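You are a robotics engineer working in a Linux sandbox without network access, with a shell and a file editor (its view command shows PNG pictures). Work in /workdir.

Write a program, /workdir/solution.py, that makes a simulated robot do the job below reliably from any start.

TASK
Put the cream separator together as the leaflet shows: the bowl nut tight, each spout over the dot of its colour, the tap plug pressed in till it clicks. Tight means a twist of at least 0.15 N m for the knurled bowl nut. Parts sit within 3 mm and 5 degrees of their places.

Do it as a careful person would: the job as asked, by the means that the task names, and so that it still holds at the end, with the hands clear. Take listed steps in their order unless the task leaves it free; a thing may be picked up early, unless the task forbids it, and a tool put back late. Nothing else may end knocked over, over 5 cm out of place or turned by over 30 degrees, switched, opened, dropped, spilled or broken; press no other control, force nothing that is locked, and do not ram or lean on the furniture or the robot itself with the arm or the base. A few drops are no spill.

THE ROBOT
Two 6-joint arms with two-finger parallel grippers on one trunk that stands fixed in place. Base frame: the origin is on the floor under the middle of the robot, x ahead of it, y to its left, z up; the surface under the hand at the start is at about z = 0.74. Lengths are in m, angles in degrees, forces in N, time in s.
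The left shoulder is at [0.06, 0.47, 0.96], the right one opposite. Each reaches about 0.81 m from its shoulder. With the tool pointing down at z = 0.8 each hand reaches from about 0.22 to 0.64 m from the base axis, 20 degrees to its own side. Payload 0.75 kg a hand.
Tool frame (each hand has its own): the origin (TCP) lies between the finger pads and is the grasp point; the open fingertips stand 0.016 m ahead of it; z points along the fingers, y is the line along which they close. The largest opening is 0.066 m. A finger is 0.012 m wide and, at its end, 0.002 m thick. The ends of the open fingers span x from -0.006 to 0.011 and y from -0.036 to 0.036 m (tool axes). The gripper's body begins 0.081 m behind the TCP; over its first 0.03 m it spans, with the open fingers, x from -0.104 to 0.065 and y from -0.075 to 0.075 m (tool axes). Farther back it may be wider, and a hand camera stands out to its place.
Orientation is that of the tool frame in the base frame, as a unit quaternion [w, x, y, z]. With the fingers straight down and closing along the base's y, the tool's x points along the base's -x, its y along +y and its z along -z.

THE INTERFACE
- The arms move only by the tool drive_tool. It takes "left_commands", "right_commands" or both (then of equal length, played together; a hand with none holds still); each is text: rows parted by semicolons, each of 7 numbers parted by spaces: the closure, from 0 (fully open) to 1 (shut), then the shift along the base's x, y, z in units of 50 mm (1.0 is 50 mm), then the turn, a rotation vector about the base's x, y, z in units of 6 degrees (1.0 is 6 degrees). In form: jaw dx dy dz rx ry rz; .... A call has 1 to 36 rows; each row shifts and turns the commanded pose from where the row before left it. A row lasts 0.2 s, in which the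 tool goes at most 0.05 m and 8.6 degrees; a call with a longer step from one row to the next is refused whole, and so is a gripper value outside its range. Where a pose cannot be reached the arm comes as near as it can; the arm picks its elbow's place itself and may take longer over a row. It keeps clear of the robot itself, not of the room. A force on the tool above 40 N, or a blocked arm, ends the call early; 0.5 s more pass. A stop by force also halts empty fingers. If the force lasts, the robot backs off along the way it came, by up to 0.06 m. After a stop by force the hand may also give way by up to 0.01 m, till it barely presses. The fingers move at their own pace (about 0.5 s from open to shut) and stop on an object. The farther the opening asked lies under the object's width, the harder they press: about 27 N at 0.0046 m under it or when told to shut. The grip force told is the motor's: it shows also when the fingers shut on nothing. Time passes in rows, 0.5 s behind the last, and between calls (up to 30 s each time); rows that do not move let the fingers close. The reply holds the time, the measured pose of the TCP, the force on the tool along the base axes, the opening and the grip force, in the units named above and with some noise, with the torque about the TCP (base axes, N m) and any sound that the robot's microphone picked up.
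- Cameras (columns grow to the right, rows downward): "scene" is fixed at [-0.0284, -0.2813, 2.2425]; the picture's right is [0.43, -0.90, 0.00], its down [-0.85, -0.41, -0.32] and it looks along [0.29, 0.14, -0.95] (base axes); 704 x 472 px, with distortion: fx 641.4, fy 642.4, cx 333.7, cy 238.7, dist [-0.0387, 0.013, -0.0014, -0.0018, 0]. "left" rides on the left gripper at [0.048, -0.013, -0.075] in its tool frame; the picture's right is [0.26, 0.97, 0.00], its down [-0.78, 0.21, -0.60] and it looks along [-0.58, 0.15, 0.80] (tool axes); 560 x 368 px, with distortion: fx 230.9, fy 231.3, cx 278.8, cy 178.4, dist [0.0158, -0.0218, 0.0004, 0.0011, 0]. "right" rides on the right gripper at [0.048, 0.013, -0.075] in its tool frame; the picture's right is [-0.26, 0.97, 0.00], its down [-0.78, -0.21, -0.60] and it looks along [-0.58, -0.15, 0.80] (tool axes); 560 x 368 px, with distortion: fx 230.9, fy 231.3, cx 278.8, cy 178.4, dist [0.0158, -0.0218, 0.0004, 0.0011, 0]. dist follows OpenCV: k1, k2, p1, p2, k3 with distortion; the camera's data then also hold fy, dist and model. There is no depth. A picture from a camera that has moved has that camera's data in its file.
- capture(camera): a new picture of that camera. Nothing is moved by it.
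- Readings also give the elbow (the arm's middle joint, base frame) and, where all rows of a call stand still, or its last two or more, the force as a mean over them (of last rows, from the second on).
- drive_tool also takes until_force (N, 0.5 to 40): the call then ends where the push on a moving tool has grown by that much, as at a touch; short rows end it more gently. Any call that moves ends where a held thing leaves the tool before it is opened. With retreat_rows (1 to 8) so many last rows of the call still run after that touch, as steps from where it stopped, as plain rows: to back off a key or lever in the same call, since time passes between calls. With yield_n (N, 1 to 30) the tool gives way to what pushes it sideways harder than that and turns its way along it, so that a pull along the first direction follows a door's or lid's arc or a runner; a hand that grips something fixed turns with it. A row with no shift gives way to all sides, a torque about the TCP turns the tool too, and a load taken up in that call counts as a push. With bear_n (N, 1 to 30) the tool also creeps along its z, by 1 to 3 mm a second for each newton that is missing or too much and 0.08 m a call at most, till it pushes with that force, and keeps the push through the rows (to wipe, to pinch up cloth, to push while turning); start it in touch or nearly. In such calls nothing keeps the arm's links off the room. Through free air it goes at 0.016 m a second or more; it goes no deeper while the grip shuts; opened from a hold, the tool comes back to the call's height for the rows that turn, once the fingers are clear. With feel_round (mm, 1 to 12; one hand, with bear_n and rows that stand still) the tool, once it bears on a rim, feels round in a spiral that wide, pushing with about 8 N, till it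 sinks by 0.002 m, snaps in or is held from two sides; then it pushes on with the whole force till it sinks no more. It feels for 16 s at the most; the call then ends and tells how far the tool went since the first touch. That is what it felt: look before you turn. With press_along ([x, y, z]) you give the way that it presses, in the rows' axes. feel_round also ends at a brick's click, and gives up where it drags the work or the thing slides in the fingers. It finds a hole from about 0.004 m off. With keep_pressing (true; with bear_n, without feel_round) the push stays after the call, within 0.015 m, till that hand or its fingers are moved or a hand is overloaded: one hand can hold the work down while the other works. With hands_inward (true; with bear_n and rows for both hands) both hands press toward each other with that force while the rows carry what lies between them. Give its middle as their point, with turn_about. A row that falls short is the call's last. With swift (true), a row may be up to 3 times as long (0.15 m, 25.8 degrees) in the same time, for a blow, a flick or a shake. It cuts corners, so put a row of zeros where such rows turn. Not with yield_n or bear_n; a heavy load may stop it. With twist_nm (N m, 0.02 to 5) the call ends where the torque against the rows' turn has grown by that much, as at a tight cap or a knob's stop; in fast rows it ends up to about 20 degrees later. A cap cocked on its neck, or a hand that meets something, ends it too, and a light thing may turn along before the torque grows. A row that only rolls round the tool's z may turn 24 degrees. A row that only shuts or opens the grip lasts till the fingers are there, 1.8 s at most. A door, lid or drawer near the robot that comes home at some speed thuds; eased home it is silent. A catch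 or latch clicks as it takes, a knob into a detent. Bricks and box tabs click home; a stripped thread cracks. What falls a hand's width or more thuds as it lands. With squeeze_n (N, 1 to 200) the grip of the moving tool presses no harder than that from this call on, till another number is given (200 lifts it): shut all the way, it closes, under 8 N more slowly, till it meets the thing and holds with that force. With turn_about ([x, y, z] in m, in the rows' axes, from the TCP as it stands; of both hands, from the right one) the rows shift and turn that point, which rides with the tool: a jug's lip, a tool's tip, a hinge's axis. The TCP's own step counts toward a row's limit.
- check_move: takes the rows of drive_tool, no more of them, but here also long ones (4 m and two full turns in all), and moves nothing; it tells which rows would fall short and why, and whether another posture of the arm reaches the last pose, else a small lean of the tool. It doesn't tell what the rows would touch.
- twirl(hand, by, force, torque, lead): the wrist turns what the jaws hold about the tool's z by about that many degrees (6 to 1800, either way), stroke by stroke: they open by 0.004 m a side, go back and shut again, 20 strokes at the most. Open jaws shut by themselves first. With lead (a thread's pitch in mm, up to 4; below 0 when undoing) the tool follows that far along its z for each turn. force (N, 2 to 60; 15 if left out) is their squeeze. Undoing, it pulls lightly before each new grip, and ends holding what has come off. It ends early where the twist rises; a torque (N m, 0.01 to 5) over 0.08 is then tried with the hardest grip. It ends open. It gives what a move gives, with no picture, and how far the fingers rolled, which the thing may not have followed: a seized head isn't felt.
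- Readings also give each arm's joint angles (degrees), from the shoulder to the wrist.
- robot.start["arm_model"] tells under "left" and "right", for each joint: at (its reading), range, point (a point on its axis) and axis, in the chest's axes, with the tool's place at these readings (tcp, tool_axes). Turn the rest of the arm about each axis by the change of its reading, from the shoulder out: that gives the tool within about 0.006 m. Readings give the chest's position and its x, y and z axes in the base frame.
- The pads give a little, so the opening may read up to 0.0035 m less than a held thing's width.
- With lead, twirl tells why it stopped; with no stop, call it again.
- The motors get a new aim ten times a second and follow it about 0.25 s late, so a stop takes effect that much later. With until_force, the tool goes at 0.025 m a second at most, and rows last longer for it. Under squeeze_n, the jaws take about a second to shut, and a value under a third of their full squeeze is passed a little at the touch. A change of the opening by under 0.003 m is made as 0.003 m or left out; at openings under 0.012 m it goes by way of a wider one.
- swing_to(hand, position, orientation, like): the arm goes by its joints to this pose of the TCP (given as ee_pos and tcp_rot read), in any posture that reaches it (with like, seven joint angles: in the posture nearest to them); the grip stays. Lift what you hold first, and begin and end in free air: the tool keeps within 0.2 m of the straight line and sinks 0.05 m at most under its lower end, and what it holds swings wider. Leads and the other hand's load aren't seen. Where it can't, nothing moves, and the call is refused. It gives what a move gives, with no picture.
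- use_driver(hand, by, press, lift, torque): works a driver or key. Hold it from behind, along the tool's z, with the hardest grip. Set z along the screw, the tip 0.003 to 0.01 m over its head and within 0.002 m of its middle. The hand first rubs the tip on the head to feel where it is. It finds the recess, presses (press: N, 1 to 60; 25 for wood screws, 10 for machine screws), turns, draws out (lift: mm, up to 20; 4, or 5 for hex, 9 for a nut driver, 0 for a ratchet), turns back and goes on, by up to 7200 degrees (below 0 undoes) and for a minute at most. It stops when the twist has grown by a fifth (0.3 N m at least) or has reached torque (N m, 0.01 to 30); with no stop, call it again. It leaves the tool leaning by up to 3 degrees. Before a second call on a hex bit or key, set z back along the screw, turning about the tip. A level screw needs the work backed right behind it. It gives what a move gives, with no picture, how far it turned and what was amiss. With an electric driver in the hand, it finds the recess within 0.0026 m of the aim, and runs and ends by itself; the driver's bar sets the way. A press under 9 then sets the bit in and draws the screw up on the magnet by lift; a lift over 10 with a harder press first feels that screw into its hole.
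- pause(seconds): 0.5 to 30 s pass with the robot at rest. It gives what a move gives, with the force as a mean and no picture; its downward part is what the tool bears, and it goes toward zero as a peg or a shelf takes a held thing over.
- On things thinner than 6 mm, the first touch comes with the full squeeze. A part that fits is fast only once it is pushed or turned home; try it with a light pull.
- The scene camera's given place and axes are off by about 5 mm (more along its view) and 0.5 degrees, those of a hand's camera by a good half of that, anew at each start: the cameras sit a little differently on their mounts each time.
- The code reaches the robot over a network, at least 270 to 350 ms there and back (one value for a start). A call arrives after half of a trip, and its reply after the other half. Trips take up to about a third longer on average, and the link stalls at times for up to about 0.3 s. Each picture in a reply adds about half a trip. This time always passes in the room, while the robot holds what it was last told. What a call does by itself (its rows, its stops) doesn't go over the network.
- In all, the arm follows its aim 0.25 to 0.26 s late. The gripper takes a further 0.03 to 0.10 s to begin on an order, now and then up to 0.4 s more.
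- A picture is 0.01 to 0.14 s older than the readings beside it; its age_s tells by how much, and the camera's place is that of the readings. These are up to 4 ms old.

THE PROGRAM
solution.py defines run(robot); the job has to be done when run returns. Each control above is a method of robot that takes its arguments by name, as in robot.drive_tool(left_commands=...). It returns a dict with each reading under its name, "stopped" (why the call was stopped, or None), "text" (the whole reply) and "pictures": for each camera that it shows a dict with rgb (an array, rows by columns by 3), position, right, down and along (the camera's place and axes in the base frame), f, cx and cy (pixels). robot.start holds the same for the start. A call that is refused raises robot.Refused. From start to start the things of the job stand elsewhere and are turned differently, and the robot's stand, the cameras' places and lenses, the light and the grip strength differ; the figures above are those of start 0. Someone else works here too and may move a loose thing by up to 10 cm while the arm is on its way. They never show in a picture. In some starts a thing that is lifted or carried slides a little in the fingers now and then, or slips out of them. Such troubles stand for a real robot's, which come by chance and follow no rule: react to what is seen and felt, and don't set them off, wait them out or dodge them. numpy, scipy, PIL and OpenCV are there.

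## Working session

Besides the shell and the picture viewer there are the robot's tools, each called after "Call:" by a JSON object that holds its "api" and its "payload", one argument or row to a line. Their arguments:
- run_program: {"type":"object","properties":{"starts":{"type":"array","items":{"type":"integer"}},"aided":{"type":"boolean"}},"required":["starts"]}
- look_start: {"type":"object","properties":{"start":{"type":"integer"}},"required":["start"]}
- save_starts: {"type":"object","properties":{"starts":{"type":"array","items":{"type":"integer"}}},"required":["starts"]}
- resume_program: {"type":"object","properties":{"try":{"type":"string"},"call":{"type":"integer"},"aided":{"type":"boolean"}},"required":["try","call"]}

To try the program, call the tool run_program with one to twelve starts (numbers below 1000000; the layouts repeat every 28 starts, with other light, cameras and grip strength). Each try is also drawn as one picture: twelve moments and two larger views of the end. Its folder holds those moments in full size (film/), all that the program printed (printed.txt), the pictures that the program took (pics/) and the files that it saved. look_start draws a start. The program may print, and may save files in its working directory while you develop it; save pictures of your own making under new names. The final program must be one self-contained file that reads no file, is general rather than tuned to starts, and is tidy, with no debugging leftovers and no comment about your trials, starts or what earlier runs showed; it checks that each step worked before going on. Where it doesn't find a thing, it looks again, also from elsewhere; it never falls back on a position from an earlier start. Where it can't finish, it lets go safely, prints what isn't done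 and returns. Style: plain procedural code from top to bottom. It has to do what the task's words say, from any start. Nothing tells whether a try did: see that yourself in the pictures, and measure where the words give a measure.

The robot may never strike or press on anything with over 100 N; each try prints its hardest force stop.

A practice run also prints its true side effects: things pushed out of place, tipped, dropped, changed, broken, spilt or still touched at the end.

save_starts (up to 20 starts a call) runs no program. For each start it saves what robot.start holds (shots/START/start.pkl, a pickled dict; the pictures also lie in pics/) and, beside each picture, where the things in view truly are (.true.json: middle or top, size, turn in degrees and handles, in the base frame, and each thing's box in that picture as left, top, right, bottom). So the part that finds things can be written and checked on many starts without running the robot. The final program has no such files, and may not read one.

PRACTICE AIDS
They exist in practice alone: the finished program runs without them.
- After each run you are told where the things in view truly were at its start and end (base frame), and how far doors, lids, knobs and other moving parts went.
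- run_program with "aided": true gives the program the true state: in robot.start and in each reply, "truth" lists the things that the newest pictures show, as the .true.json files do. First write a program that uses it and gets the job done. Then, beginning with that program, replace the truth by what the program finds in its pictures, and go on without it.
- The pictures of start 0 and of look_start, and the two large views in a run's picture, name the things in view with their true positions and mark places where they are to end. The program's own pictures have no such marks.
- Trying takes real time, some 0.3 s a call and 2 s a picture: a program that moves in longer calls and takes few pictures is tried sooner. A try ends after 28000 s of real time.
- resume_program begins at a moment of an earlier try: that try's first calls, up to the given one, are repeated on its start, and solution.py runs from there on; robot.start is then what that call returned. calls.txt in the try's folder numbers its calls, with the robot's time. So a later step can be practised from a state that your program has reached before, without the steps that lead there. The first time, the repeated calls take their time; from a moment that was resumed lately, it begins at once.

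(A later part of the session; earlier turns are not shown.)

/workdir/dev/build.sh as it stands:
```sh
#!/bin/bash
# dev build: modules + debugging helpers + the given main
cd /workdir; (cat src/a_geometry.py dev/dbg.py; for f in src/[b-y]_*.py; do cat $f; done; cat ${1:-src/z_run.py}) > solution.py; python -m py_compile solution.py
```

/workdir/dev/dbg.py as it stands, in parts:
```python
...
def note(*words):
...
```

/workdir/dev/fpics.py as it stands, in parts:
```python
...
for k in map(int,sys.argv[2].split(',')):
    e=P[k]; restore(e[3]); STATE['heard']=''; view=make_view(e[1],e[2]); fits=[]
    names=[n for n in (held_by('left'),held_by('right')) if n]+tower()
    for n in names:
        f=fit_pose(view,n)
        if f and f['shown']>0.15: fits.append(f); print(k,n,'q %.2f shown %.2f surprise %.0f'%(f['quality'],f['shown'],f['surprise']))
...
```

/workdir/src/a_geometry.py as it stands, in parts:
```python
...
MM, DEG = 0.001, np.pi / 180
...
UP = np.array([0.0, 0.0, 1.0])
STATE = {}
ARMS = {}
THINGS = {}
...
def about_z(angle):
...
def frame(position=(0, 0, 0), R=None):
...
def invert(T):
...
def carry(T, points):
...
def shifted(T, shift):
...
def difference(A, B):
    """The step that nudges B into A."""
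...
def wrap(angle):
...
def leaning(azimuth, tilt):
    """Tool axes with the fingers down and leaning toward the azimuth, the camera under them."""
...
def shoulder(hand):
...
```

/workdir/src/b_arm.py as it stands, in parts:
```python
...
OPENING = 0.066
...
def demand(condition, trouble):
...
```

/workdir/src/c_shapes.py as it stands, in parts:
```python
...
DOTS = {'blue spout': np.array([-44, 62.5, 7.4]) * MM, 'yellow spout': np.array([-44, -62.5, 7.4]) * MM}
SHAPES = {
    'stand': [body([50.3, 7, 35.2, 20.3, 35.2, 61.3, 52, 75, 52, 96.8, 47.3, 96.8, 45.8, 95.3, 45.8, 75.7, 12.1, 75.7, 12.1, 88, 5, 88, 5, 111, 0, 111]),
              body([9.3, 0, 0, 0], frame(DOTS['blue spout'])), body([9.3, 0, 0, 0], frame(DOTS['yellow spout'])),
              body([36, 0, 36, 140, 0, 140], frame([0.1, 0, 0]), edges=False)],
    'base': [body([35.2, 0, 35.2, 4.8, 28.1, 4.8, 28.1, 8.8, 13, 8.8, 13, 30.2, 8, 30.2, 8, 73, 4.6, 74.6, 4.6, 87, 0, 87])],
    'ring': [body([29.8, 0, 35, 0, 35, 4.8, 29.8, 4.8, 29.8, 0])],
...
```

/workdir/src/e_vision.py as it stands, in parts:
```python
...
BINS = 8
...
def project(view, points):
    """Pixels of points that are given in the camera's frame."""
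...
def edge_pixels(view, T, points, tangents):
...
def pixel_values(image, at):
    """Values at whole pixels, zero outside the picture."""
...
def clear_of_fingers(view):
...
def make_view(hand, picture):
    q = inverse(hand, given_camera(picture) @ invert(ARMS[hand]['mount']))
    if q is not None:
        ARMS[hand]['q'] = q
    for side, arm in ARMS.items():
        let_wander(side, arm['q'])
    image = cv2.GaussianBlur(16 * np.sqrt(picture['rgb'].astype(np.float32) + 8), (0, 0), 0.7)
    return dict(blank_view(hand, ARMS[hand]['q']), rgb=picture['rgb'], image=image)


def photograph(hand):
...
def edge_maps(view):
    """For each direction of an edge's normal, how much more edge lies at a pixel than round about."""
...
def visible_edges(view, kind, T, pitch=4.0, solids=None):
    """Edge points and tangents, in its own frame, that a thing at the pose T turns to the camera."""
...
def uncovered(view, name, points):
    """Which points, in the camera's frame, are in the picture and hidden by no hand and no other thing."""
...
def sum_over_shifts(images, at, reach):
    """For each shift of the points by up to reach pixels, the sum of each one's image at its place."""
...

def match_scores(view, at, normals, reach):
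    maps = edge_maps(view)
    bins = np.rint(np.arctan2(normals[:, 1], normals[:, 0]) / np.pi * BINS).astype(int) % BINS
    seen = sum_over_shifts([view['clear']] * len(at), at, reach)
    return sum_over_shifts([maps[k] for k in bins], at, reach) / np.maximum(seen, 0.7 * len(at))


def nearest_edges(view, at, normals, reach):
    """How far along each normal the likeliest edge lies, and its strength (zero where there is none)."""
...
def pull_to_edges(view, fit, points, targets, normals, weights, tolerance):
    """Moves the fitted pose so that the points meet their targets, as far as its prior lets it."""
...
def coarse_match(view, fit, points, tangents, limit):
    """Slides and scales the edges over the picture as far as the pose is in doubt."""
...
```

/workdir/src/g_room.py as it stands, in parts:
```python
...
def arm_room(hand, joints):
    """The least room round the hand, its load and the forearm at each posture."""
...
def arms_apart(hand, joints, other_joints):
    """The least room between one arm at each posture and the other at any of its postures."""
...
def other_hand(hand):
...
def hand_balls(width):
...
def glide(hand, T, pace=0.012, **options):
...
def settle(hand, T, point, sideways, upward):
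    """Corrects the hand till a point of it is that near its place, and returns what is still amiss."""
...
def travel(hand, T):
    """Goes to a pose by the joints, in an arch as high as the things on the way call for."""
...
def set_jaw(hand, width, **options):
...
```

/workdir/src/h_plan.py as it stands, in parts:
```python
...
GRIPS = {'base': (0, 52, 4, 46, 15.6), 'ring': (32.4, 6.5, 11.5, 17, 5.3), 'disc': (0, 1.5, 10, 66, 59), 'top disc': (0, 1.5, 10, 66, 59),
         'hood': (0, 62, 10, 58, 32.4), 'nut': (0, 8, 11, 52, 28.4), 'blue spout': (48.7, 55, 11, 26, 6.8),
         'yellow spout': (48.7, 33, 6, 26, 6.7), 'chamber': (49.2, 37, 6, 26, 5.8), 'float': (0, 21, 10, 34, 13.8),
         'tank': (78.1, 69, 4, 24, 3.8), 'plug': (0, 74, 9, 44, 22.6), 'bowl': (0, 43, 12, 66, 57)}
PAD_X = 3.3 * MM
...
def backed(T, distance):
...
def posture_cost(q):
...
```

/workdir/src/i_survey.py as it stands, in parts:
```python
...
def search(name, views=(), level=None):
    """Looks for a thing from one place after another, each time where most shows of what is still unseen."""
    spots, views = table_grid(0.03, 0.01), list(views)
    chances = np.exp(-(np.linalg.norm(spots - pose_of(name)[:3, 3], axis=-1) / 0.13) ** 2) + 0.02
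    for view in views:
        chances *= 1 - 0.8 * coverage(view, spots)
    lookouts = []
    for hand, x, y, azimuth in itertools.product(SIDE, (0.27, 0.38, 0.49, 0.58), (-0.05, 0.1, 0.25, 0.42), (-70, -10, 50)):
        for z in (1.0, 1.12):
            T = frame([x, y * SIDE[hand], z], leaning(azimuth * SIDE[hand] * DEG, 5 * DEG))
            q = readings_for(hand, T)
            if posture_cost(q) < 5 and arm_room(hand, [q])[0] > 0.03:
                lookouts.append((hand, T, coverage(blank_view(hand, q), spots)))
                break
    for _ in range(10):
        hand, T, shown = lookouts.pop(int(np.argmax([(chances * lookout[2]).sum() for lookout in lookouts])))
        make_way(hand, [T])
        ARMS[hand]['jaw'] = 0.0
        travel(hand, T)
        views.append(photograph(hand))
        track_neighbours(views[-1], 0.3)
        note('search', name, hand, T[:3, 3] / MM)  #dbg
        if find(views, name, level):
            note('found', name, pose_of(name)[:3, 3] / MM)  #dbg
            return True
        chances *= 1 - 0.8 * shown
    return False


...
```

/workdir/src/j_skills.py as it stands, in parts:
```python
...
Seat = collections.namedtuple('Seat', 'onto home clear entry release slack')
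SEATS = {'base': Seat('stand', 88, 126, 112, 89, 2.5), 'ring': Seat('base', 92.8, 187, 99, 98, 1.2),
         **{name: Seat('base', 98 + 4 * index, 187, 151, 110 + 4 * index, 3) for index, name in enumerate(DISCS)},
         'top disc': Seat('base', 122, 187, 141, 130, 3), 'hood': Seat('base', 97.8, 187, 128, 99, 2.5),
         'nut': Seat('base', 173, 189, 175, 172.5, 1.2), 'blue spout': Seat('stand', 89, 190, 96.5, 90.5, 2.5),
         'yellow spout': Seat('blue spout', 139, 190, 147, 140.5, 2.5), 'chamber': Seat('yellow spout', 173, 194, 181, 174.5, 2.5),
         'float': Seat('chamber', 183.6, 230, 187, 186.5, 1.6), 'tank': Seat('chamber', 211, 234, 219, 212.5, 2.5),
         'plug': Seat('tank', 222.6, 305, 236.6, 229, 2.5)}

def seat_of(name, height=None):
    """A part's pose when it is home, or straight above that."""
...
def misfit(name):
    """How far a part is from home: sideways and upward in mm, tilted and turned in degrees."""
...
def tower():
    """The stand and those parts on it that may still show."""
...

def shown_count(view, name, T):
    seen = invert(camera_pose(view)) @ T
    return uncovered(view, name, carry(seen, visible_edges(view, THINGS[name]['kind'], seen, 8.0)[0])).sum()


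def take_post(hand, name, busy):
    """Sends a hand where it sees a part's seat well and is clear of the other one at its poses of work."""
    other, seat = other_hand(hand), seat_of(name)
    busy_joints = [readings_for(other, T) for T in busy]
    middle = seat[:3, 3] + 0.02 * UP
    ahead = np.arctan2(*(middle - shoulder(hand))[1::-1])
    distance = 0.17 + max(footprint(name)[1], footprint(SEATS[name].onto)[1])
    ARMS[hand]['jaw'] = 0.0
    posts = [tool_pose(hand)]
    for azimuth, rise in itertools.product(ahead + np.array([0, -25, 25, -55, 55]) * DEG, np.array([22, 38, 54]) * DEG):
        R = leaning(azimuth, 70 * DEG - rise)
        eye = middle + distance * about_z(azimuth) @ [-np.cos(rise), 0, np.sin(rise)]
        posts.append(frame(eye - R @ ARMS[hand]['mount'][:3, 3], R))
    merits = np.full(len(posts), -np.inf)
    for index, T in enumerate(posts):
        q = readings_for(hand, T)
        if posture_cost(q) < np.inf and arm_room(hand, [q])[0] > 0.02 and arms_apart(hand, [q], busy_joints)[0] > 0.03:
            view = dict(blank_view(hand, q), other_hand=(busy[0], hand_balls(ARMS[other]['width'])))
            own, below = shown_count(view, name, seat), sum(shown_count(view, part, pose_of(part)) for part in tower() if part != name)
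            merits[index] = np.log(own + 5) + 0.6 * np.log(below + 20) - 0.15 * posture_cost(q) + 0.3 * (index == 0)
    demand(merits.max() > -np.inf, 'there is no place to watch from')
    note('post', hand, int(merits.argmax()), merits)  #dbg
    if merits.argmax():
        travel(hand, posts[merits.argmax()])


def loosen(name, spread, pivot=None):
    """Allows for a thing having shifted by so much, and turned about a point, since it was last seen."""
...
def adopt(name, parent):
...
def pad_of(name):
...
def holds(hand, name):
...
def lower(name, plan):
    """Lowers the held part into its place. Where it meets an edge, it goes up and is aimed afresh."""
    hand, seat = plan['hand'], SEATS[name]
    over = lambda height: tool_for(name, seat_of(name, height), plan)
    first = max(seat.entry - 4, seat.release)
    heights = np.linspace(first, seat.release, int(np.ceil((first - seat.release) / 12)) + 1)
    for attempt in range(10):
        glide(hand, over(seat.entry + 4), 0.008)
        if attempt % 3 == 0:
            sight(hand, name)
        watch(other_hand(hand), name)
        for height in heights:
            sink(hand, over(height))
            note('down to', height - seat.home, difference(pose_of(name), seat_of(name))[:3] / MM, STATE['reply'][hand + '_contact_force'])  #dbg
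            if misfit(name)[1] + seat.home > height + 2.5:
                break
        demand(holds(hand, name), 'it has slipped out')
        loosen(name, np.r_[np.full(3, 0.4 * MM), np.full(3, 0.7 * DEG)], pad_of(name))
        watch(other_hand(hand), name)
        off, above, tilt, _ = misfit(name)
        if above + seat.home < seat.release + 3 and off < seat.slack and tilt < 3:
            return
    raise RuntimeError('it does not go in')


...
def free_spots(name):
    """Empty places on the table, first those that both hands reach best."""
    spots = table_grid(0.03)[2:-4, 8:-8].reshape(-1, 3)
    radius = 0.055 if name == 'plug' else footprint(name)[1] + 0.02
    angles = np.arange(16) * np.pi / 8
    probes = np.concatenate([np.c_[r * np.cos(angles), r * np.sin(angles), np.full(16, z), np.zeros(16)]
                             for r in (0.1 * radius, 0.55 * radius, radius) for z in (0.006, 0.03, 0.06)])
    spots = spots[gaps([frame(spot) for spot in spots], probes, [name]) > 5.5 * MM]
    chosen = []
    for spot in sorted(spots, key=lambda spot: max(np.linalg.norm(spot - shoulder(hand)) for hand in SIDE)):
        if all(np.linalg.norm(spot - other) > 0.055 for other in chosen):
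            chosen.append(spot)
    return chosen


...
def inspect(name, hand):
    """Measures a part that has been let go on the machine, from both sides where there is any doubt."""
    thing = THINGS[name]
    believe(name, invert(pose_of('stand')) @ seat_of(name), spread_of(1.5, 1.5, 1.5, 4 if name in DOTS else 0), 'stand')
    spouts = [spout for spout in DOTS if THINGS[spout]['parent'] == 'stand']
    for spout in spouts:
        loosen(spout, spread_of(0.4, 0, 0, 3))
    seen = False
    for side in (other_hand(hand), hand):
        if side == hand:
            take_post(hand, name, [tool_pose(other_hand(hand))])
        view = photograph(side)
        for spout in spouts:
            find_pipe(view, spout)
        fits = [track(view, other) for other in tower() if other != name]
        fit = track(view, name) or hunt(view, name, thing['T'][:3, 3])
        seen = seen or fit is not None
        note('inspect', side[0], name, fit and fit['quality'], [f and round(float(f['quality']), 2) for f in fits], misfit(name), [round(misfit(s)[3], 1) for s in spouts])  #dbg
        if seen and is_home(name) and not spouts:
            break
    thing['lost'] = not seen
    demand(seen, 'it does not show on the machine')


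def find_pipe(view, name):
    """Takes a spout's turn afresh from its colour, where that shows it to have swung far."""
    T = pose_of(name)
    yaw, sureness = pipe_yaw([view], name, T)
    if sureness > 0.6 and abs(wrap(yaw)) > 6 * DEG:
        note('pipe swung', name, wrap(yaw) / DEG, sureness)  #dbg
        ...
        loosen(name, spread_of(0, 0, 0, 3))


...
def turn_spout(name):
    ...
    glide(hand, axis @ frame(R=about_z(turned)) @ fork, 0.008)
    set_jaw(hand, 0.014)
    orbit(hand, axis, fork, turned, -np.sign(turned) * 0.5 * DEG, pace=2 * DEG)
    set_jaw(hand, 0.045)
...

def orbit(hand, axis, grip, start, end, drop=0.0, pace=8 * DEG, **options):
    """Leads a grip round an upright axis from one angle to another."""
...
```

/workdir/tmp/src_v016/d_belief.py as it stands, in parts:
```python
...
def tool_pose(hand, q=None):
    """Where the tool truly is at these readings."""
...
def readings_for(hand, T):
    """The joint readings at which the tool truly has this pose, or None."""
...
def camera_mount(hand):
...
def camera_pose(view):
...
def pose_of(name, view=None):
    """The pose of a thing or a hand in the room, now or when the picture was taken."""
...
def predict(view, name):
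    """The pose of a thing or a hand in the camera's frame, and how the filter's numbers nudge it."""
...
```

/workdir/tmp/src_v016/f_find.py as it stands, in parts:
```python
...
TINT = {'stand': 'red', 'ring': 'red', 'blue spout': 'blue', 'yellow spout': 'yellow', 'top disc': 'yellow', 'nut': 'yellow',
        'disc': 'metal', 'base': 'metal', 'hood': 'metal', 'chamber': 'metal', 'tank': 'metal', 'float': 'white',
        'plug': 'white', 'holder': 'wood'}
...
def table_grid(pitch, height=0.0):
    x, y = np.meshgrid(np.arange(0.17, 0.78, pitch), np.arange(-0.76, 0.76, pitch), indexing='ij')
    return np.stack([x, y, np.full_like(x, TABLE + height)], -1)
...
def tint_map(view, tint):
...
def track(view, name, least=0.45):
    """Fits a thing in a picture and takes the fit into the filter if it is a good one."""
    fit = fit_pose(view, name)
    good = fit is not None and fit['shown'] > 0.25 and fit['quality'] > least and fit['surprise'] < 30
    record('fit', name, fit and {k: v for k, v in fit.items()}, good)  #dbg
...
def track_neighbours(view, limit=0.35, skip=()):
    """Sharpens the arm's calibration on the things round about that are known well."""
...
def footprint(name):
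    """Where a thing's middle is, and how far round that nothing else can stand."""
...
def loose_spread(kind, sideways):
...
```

View /workdir/tmp/m.png

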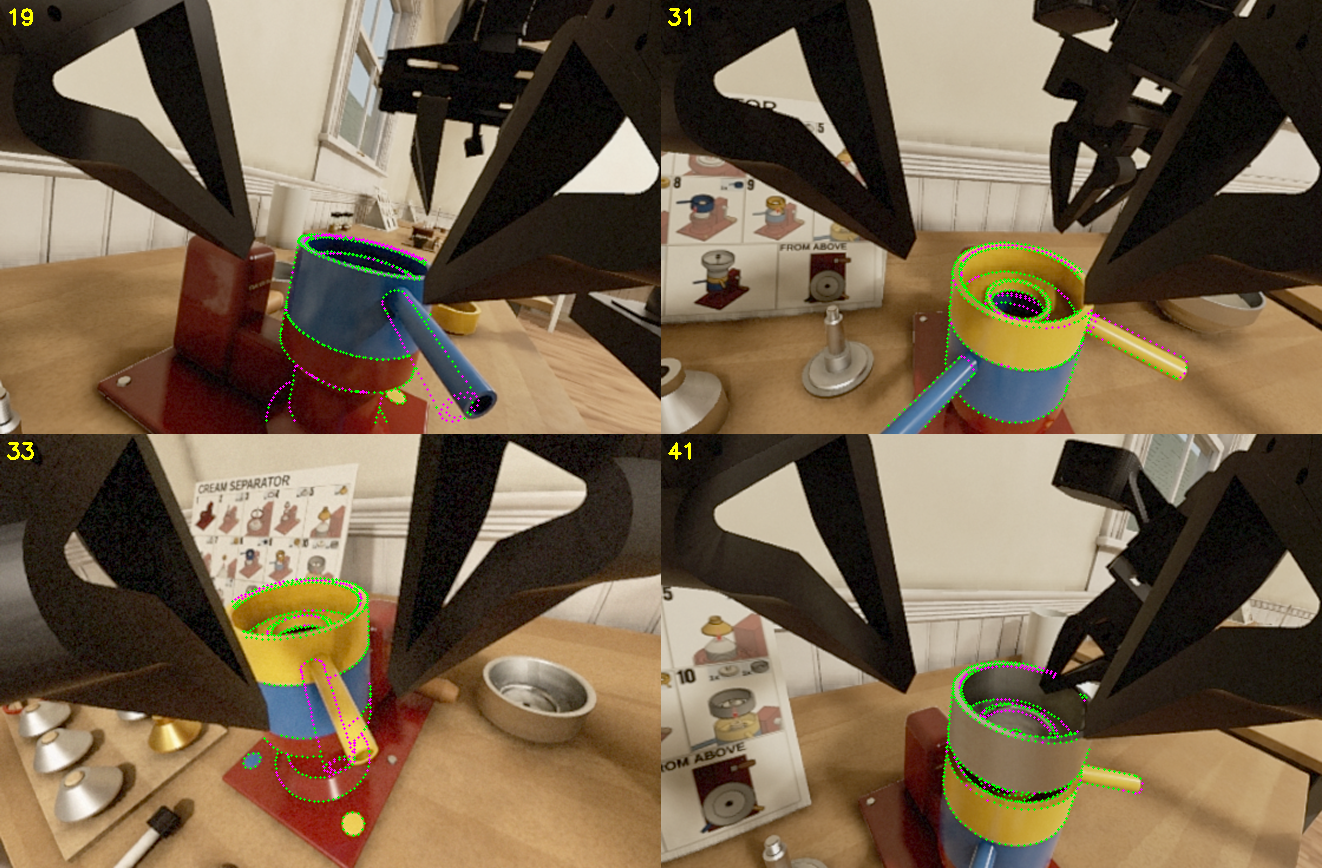

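```bash
cd /workdir; cat > dev/sub.py <<'EOF'
def sub(f, a, b):
    f = '/workdir/src/' + [x for x in sorted(__import__('os').listdir('/workdir/src')) if x.startswith(f + '_')][0]
    s = open(f).read(); assert s.count(a) == 1, (f, s.count(a), a); open(f, 'w').write(s.replace(a, b))
def redef(f, name, text):
    """replaces a whole top-level function"""
    import re
    f = '/workdir/src/' + [x for x in sorted(__import__('os').listdir('/workdir/src')) if x.startswith(f + '_')][0]
    s = open(f).read(); m = re.search(r'^def %s\(.*?(?=^\S|\Z)' % name, s, re.S | re.M); assert m, name
    open(f, 'w').write(s[:m.start()] + (text.strip('\n') + '\n\n\n' if text.strip() else '') + s[m.end():])
EOF
python - <<'EOF'
exec(open('/workdir/dev/sub.py').read())
redef('e','fit_pose','''
def swing_pipe(view, name, fit):
    """Turns a fitted spout about its axis, as far as that is in doubt, to where its pipe shows best."""
    T, solid = fit['T'], SHAPES[name][1]
    points, tangents = visible_edges(view, name, T, 3.0)
    outside = np.hypot(points[:, 0], points[:, 1]) > 0.06
    points, tangents = points[outside], tangents[outside]
    if len(points) < 10 or uncovered(view, name, carry(T, points)).sum() < 10:
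        return
    doubt = max(np.sqrt(T[:3, 2] @ fit['C'][3:, 3:] @ T[:3, 2]), 0.5 * DEG)
    core, maps = carry(solid['place'], np.outer(np.arange(64, 116, 4) * MM, UP)), np.array(edge_maps(view)).transpose(1, 2, 0)
    best = -np.inf, T
    for yaw in np.arange(-3.5 * doubt, 3.5 * doubt, 0.4 * DEG):
        swung = T @ frame(R=about_z(yaw))
        at, normals = edge_pixels(view, swung, points, tangents)
        edges = pixel_values(maps, at)[np.arange(len(at)), direction_bins(normals)].mean()
        colour = pixel_values(tint_map(view, TINT[name]), project(view, carry(swung, core))).mean()
        best = max(best, (edges + 0.2 * colour - 0.002 * (yaw / doubt) ** 2, swung), key=lambda trial: trial[0])
    fit['T'] = best[1]


def fit_pose(view, name, edges=None, limit=60):
    """Fits a thing to the picture near where it is believed to be; None if too little of it shows."""
    T, A = predict(view, name)
    fit = {'T': T, 'prior': T, 'C': A @ STATE['P'] @ A.T}
    for reach in (None, 3, 2, 1.5):
        if reach == 2 and name in DOTS:
            swing_pipe(view, name, fit)
        if edges is not None:
            points, tangents = edges
        elif reach in (None, 3) or reach == 2 and name in DOTS:
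            points, tangents = visible_edges(view, THINGS[name]['kind'], fit['T'])
            free = uncovered(view, name, carry(fit['T'], points))
            points, tangents, fit['shown'] = points[free], tangents[free], free.mean() if len(free) else 0
        if len(points) < 12:
            return None
        if reach is None:
            coarse_match(view, fit, points, tangents, limit)
            continue
        at, normals = edge_pixels(view, fit['T'], points, tangents)
        offsets, strength = nearest_edges(view, at, normals, reach)
        pull_to_edges(view, fit, points, at + offsets[:, None] * normals, normals, np.minimum(strength / 8, 1), 0.15 * reach + 0.2)
    at, normals = edge_pixels(view, fit['T'], points, tangents)
    offsets, strength = nearest_edges(view, at, normals, 1.5)
    fit['quality'] = np.mean(np.minimum(strength / 5, 1) * np.exp(-(offsets / 0.9) ** 2))
    fit['count'] = len(points)
    fit['drawn'] = at, np.minimum(strength / 5, 1) * np.exp(-(offsets / 0.9) ** 2)  #dbg
    return fit
''')
redef('e','match_scores','''
def direction_bins(normals):
    return np.rint(np.arctan2(normals[:, 1], normals[:, 0]) / np.pi * BINS).astype(int) % BINS


def match_scores(view, at, normals, reach):
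    maps = edge_maps(view)
    seen = sum_over_shifts([view['clear']] * len(at), at, reach)
    return sum_over_shifts([maps[k] for k in direction_bins(normals)], at, reach) / np.maximum(seen, 0.7 * len(at))
''')
redef('e','blank_view','''
def blank_view(hand, q, width=OPENING):
    """A view without a picture, to tell what would show from there."""
    view = dict(ARMS[hand]['lens'], q=q, width=width)
    other = other_hand(hand)
    view.update(clear=clear_of_fingers(view), other_hand=(tool_pose(other), hand_balls(ARMS[other]['width'])))
    return view
''')
sub('e',"blank_view(hand, ARMS[hand]['q']), rgb","blank_view(hand, ARMS[hand]['q'], ARMS[hand]['width']), rgb")
sub('f',"fit['shown'] > 0.25 and fit['quality']","(fit['shown'] > 0.25 or fit['count'] > 60) and fit['quality']")
sub('f',"np.arange(0.17, 0.78, pitch)","np.arange(0.17, 0.82, pitch)")
redef('j','shown_count','''
def shown_edges(view, name, T):
    """The edge points of a thing at the pose T that a view would show, in the thing's own frame."""
    seen = invert(camera_pose(view)) @ T
    points = visible_edges(view, THINGS[name]['kind'], seen, 8.0)[0]
    return points[uncovered(view, name, carry(seen, points))]


def view_merit(view, name):
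    """How much a view shows of a part's seat, of the machine below it and of the spouts' pipes."""
    shown = {part: shown_edges(view, part, seat_of(name) if part == name else pose_of(part)) for part in tower() + [name]}
    pipes = [(np.hypot(*points[:, :2].T) > 0.08).sum() for part, points in shown.items() if part in DOTS]
    own = len(shown.pop(name))
    return np.log(own + 5) + 0.6 * np.log(sum(map(len, shown.values())) + 20) + 0.3 * np.log(np.add(pipes, 2)).sum()
''')
redef('j','take_post','''
def take_post(hand, name, busy):
    """Sends a hand where it sees a part's seat well and is clear of the other one at its poses of work."""
    other, middle = other_hand(hand), seat_of(name)[:3, 3] + 0.02 * UP
    busy_joints = [readings_for(other, T) for T in busy]
    ahead = np.arctan2(*(middle - shoulder(hand))[1::-1])
    target = carry(camera_mount(hand), (0.17 + max(footprint(name)[1], footprint(SEATS[name].onto)[1])) * np.array([0, -0.24, 0.97]))
    posts = [tool_pose(hand)]
    for azimuth, tilt in itertools.product(np.array([0, -25, 25, -55, 55]) * DEG, np.array([42, 26, 10]) * DEG):
        R = leaning(ahead + azimuth, tilt)
        posts.append(frame(middle - R @ target, R))
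    posted, ARMS[hand]['jaw'] = ARMS[hand]['jaw'] == 0, 0.0
    merits = np.full(len(posts), -np.inf)
    for index, T in list(enumerate(posts))[0 if posted else 1:]:
        q = readings_for(hand, T)
        if posture_cost(q) < np.inf and arm_room(hand, [q])[0] > 0.02 and arms_apart(hand, [q], busy_joints)[0] > 0.025:
            view = dict(blank_view(hand, q), other_hand=(busy[0], hand_balls(ARMS[other]['width'])))
            merits[index] = view_merit(view, name) - 0.15 * posture_cost(q) + 0.35 * (index == 0)
    demand(merits.max() > -np.inf, 'there is no place to watch from')
    note('post', hand, int(merits.argmax()), merits)  #dbg
    if merits.argmax():
        travel(hand, posts[merits.argmax()])
''')
sub('j',"""        if side == hand:
            take_post(hand, name, [tool_pose(other_hand(hand))])
""","""        take_post(side, name, [tool_pose(other_hand(side))])
""")
sub('j',"abs(wrap(yaw)) > 6 * DEG","abs(wrap(yaw)) > 9 * DEG")
sub('j',"""        off, above, tilt, _ = misfit(name)
        if above + seat.home < seat.release + 3 and off < seat.slack and tilt < 3:""","""        off, above, tilt, turned = misfit(name)
        if above + seat.home < seat.release + 3 and off < seat.slack and tilt < 3 and abs(turned) < 2 + attempt:""")
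sub('j',"""    set_jaw(hand, 0.014)
    orbit(hand, axis, fork, turned, -np.sign(turned) * 0.5 * DEG, pace=2 * DEG)""","""    set_jaw(hand, 0.02)
    orbit(hand, axis, fork, turned, -np.sign(turned) * 1.6 * DEG, pace=2 * DEG)""")
redef('j','take','''
def look_at(hand, name):
    """Measures a part that is about to be gripped, or finds it gone."""
    view = photograph(hand)
    track_neighbours(view, 0.3, skip=[name])
    loosen(name, loose_spread(THINGS[name]['kind'], 2))
    before = pose_of(name)  #dbg
    fit = track(view, name)
    note('take look', name, fit and fit['quality'], difference(pose_of(name), before) / np.repeat([MM, DEG], 3))  #dbg
    THINGS[name]['lost'] = not fit
    demand(fit, 'it is no longer where it was')


def take(name, plan):
    """Looks at a part from near by, grips it and lifts it."""
    hand, thing, pad = plan['hand'], THINGS[name], pad_of(name)
    ARMS[hand]['jaw'] = 1 - GRIPS[thing['kind']][3] * MM / OPENING
    travel(hand, backed(pose_of(name) @ plan['pick'], 0.055))
    look_at(hand, name)
    glide(hand, backed(pose_of(name) @ plan['pick'], 0.025))
    look_at(hand, name)
    T = pose_of(name) @ plan['pick']
    settle(hand, backed(T, 0.025), pad, 2.5 * MM, 4 * MM)
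    glide(hand, T, 0.008)
    settle(hand, T, pad, 1.3 * MM, 1.3 * MM)
    amiss = carry(T, pad) - carry(tool_pose(hand), pad)  #dbg
    set_jaw(hand, 0)
    note('closed', amiss / MM, 'after', (carry(T, pad) - carry(tool_pose(hand), pad)) / MM, 'width', ARMS[hand]['width'] / MM, ARMS[hand]['squeeze'])  #dbg
    adopt(name, hand)
    demand(holds(hand, name), 'the grip missed it')
    thing['T'][1, 3] -= carry(thing['T'], carry(plan['pick'], pad))[1]
    thing['clarity'] = np.inf
    glide(hand, shifted(tool_pose(hand), plan['lift'] * UP), 0.01)
''')
sub('j',"""    spots = table_grid(0.03)[2:-4, 8:-8].reshape(-1, 3)
""","""    spots = table_grid(0.02).reshape(-1, 3)
    spots = spots[(np.abs(spots - pose_of('stand')[:3, 3] - [0.03, 0, 0]) < [0.19, 0.4, 1]).all(1)]
""")
sub('j',"'float': Seat('chamber', 183.6, 230, 187, 186.5, 1.6)","'float': Seat('chamber', 184, 230, 190, 186, 1.8)")
sub('j',"Seat('tank', 222.6, 305, 236.6, 229, 2.5)","Seat('tank', 223, 305, 237, 229, 2.5)")
sub('j',"Seat('stand', 89, 190, 96.5, 90.5, 2.5)","Seat('stand', 89, 190, 97, 90.5, 2.5)")
sub('h',"'plug': (0, 74, 9, 44, 22.6)","'plug': (0, 73, 9, 44, 23.4)")
sub('h',"'blue spout': (48.7, 55, 11, 26, 6.8)","'blue spout': (48.9, 54, 11, 26, 6.2)")
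sub('h',"'yellow spout': (48.7, 33, 6, 26, 6.7), 'chamber': (49.2, 37, 6, 26, 5.8)","'yellow spout': (48.9, 33, 6, 26, 6.2), 'chamber': (48.9, 37, 6, 26, 6.2)")
EOF
sed -i "s/STATE\['heard'\]=''; view/STATE['heard']=''; [loosen(s, spread_of(0,0,0,4)) for s in DOTS]; view/" dev/fpics.py; python dev/fpics.py 017_start23 19,31,33,26; dev/build.sh dev/x7.py
```

```text
19 stand q 0.60 shown 0.29 surprise 1
19 blue spout q 0.64 shown 0.79 surprise 1
31 blue spout q 0.62 shown 0.26 surprise 0
31 yellow spout q 0.76 shown 0.91 surprise 0
33 stand q 0.61 shown 0.32 surprise 2
33 yellow spout q 0.71 shown 0.82 surprise 4
26 yellow spout q 0.78 shown 0.43 surprise 6
```

View /workdir/tmp/m.png

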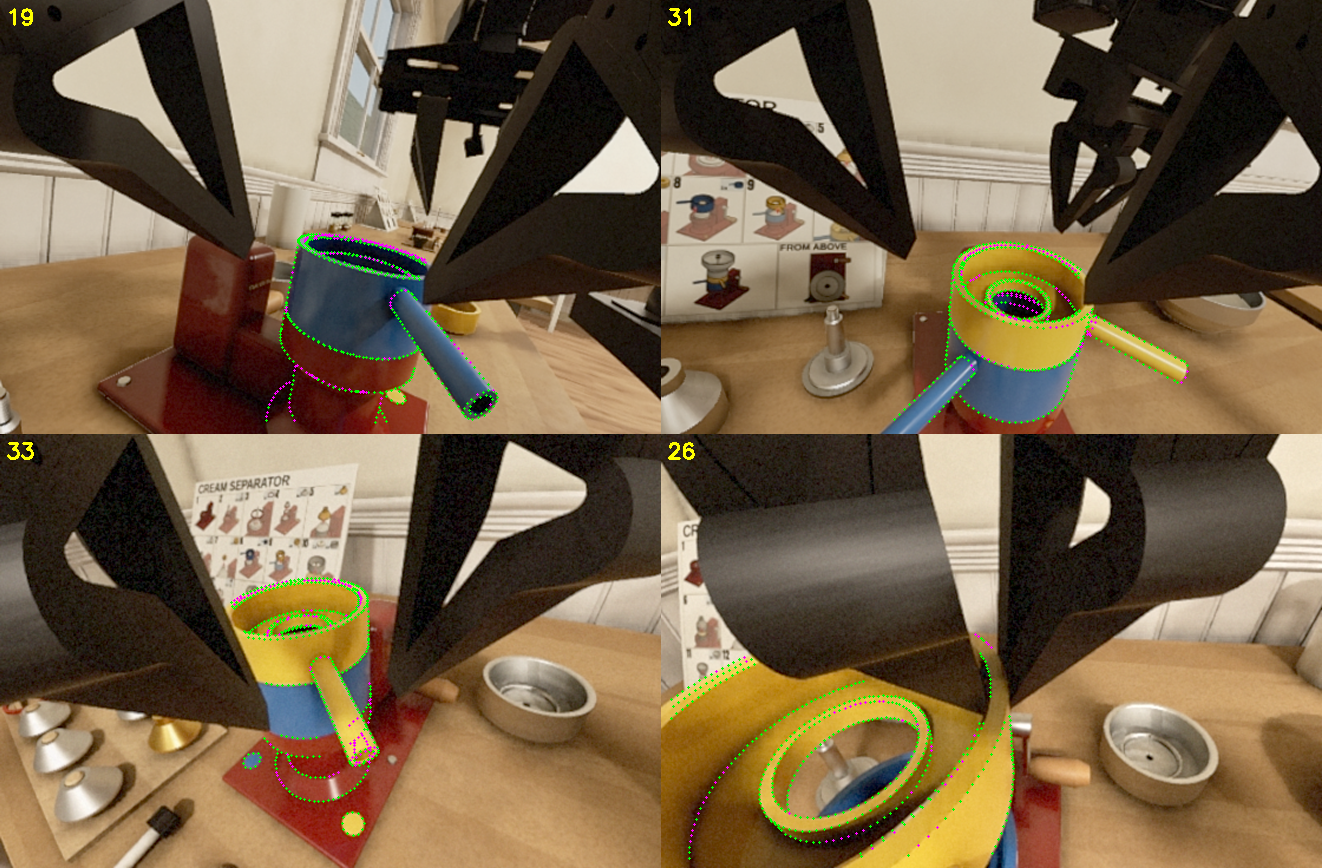

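```bash
cd /workdir && ls && wc -l src/*.py && cat dev/build.sh && cat dev/x7.py
```

```text
__pycache__
dev
pics
runs
shots
solution.py
src
start0
tmp
  134 src/a_geometry.py
   76 src/b_arm.py
   42 src/c_shapes.py
  128 src/d_belief.py
  358 src/e_vision.py
  201 src/f_find.py
  237 src/g_room.py
   73 src/h_plan.py
   63 src/i_survey.py
  374 src/j_skills.py
   31 src/k_nut.py
   45 src/m_job.py
 1762 total
#!/bin/bash
# dev build: modules + debugging helpers + the given main
cd /workdir; (cat src/a_geometry.py dev/dbg.py; for f in src/[b-y]_*.py; do cat $f; done; cat ${1:-src/z_run.py}) > solution.py; python -m py_compile solution.py
def run(robot):
    robot = Counted(robot)
    try:
        start_up(robot)
        survey()
        checkpoint('survey')
        for name in ['blue spout', 'yellow spout', 'chamber', 'float', 'tank', 'plug']:
            for attempt in range(3):
                try:
                    fit_part(name)
                    note('DONE', name, truth_of('spout', 'chamber', 'float', 'tank', 'plug'))
                    checkpoint(name)
                    break
                except RuntimeError as e:
                    note('TROUBLE', name, str(e)); print(name, e)
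                    photograph('left'); photograph('right')
                    if attempt == 2 or THINGS[name]['parent'] in ARMS and holds(THINGS[name]['parent'], name): return
                    recover(name)
    except Exception as e:
        import traceback; note('CRASH', traceback.format_exc()); print(traceback.format_exc()[-600:])
    finally:
        save_log()
```

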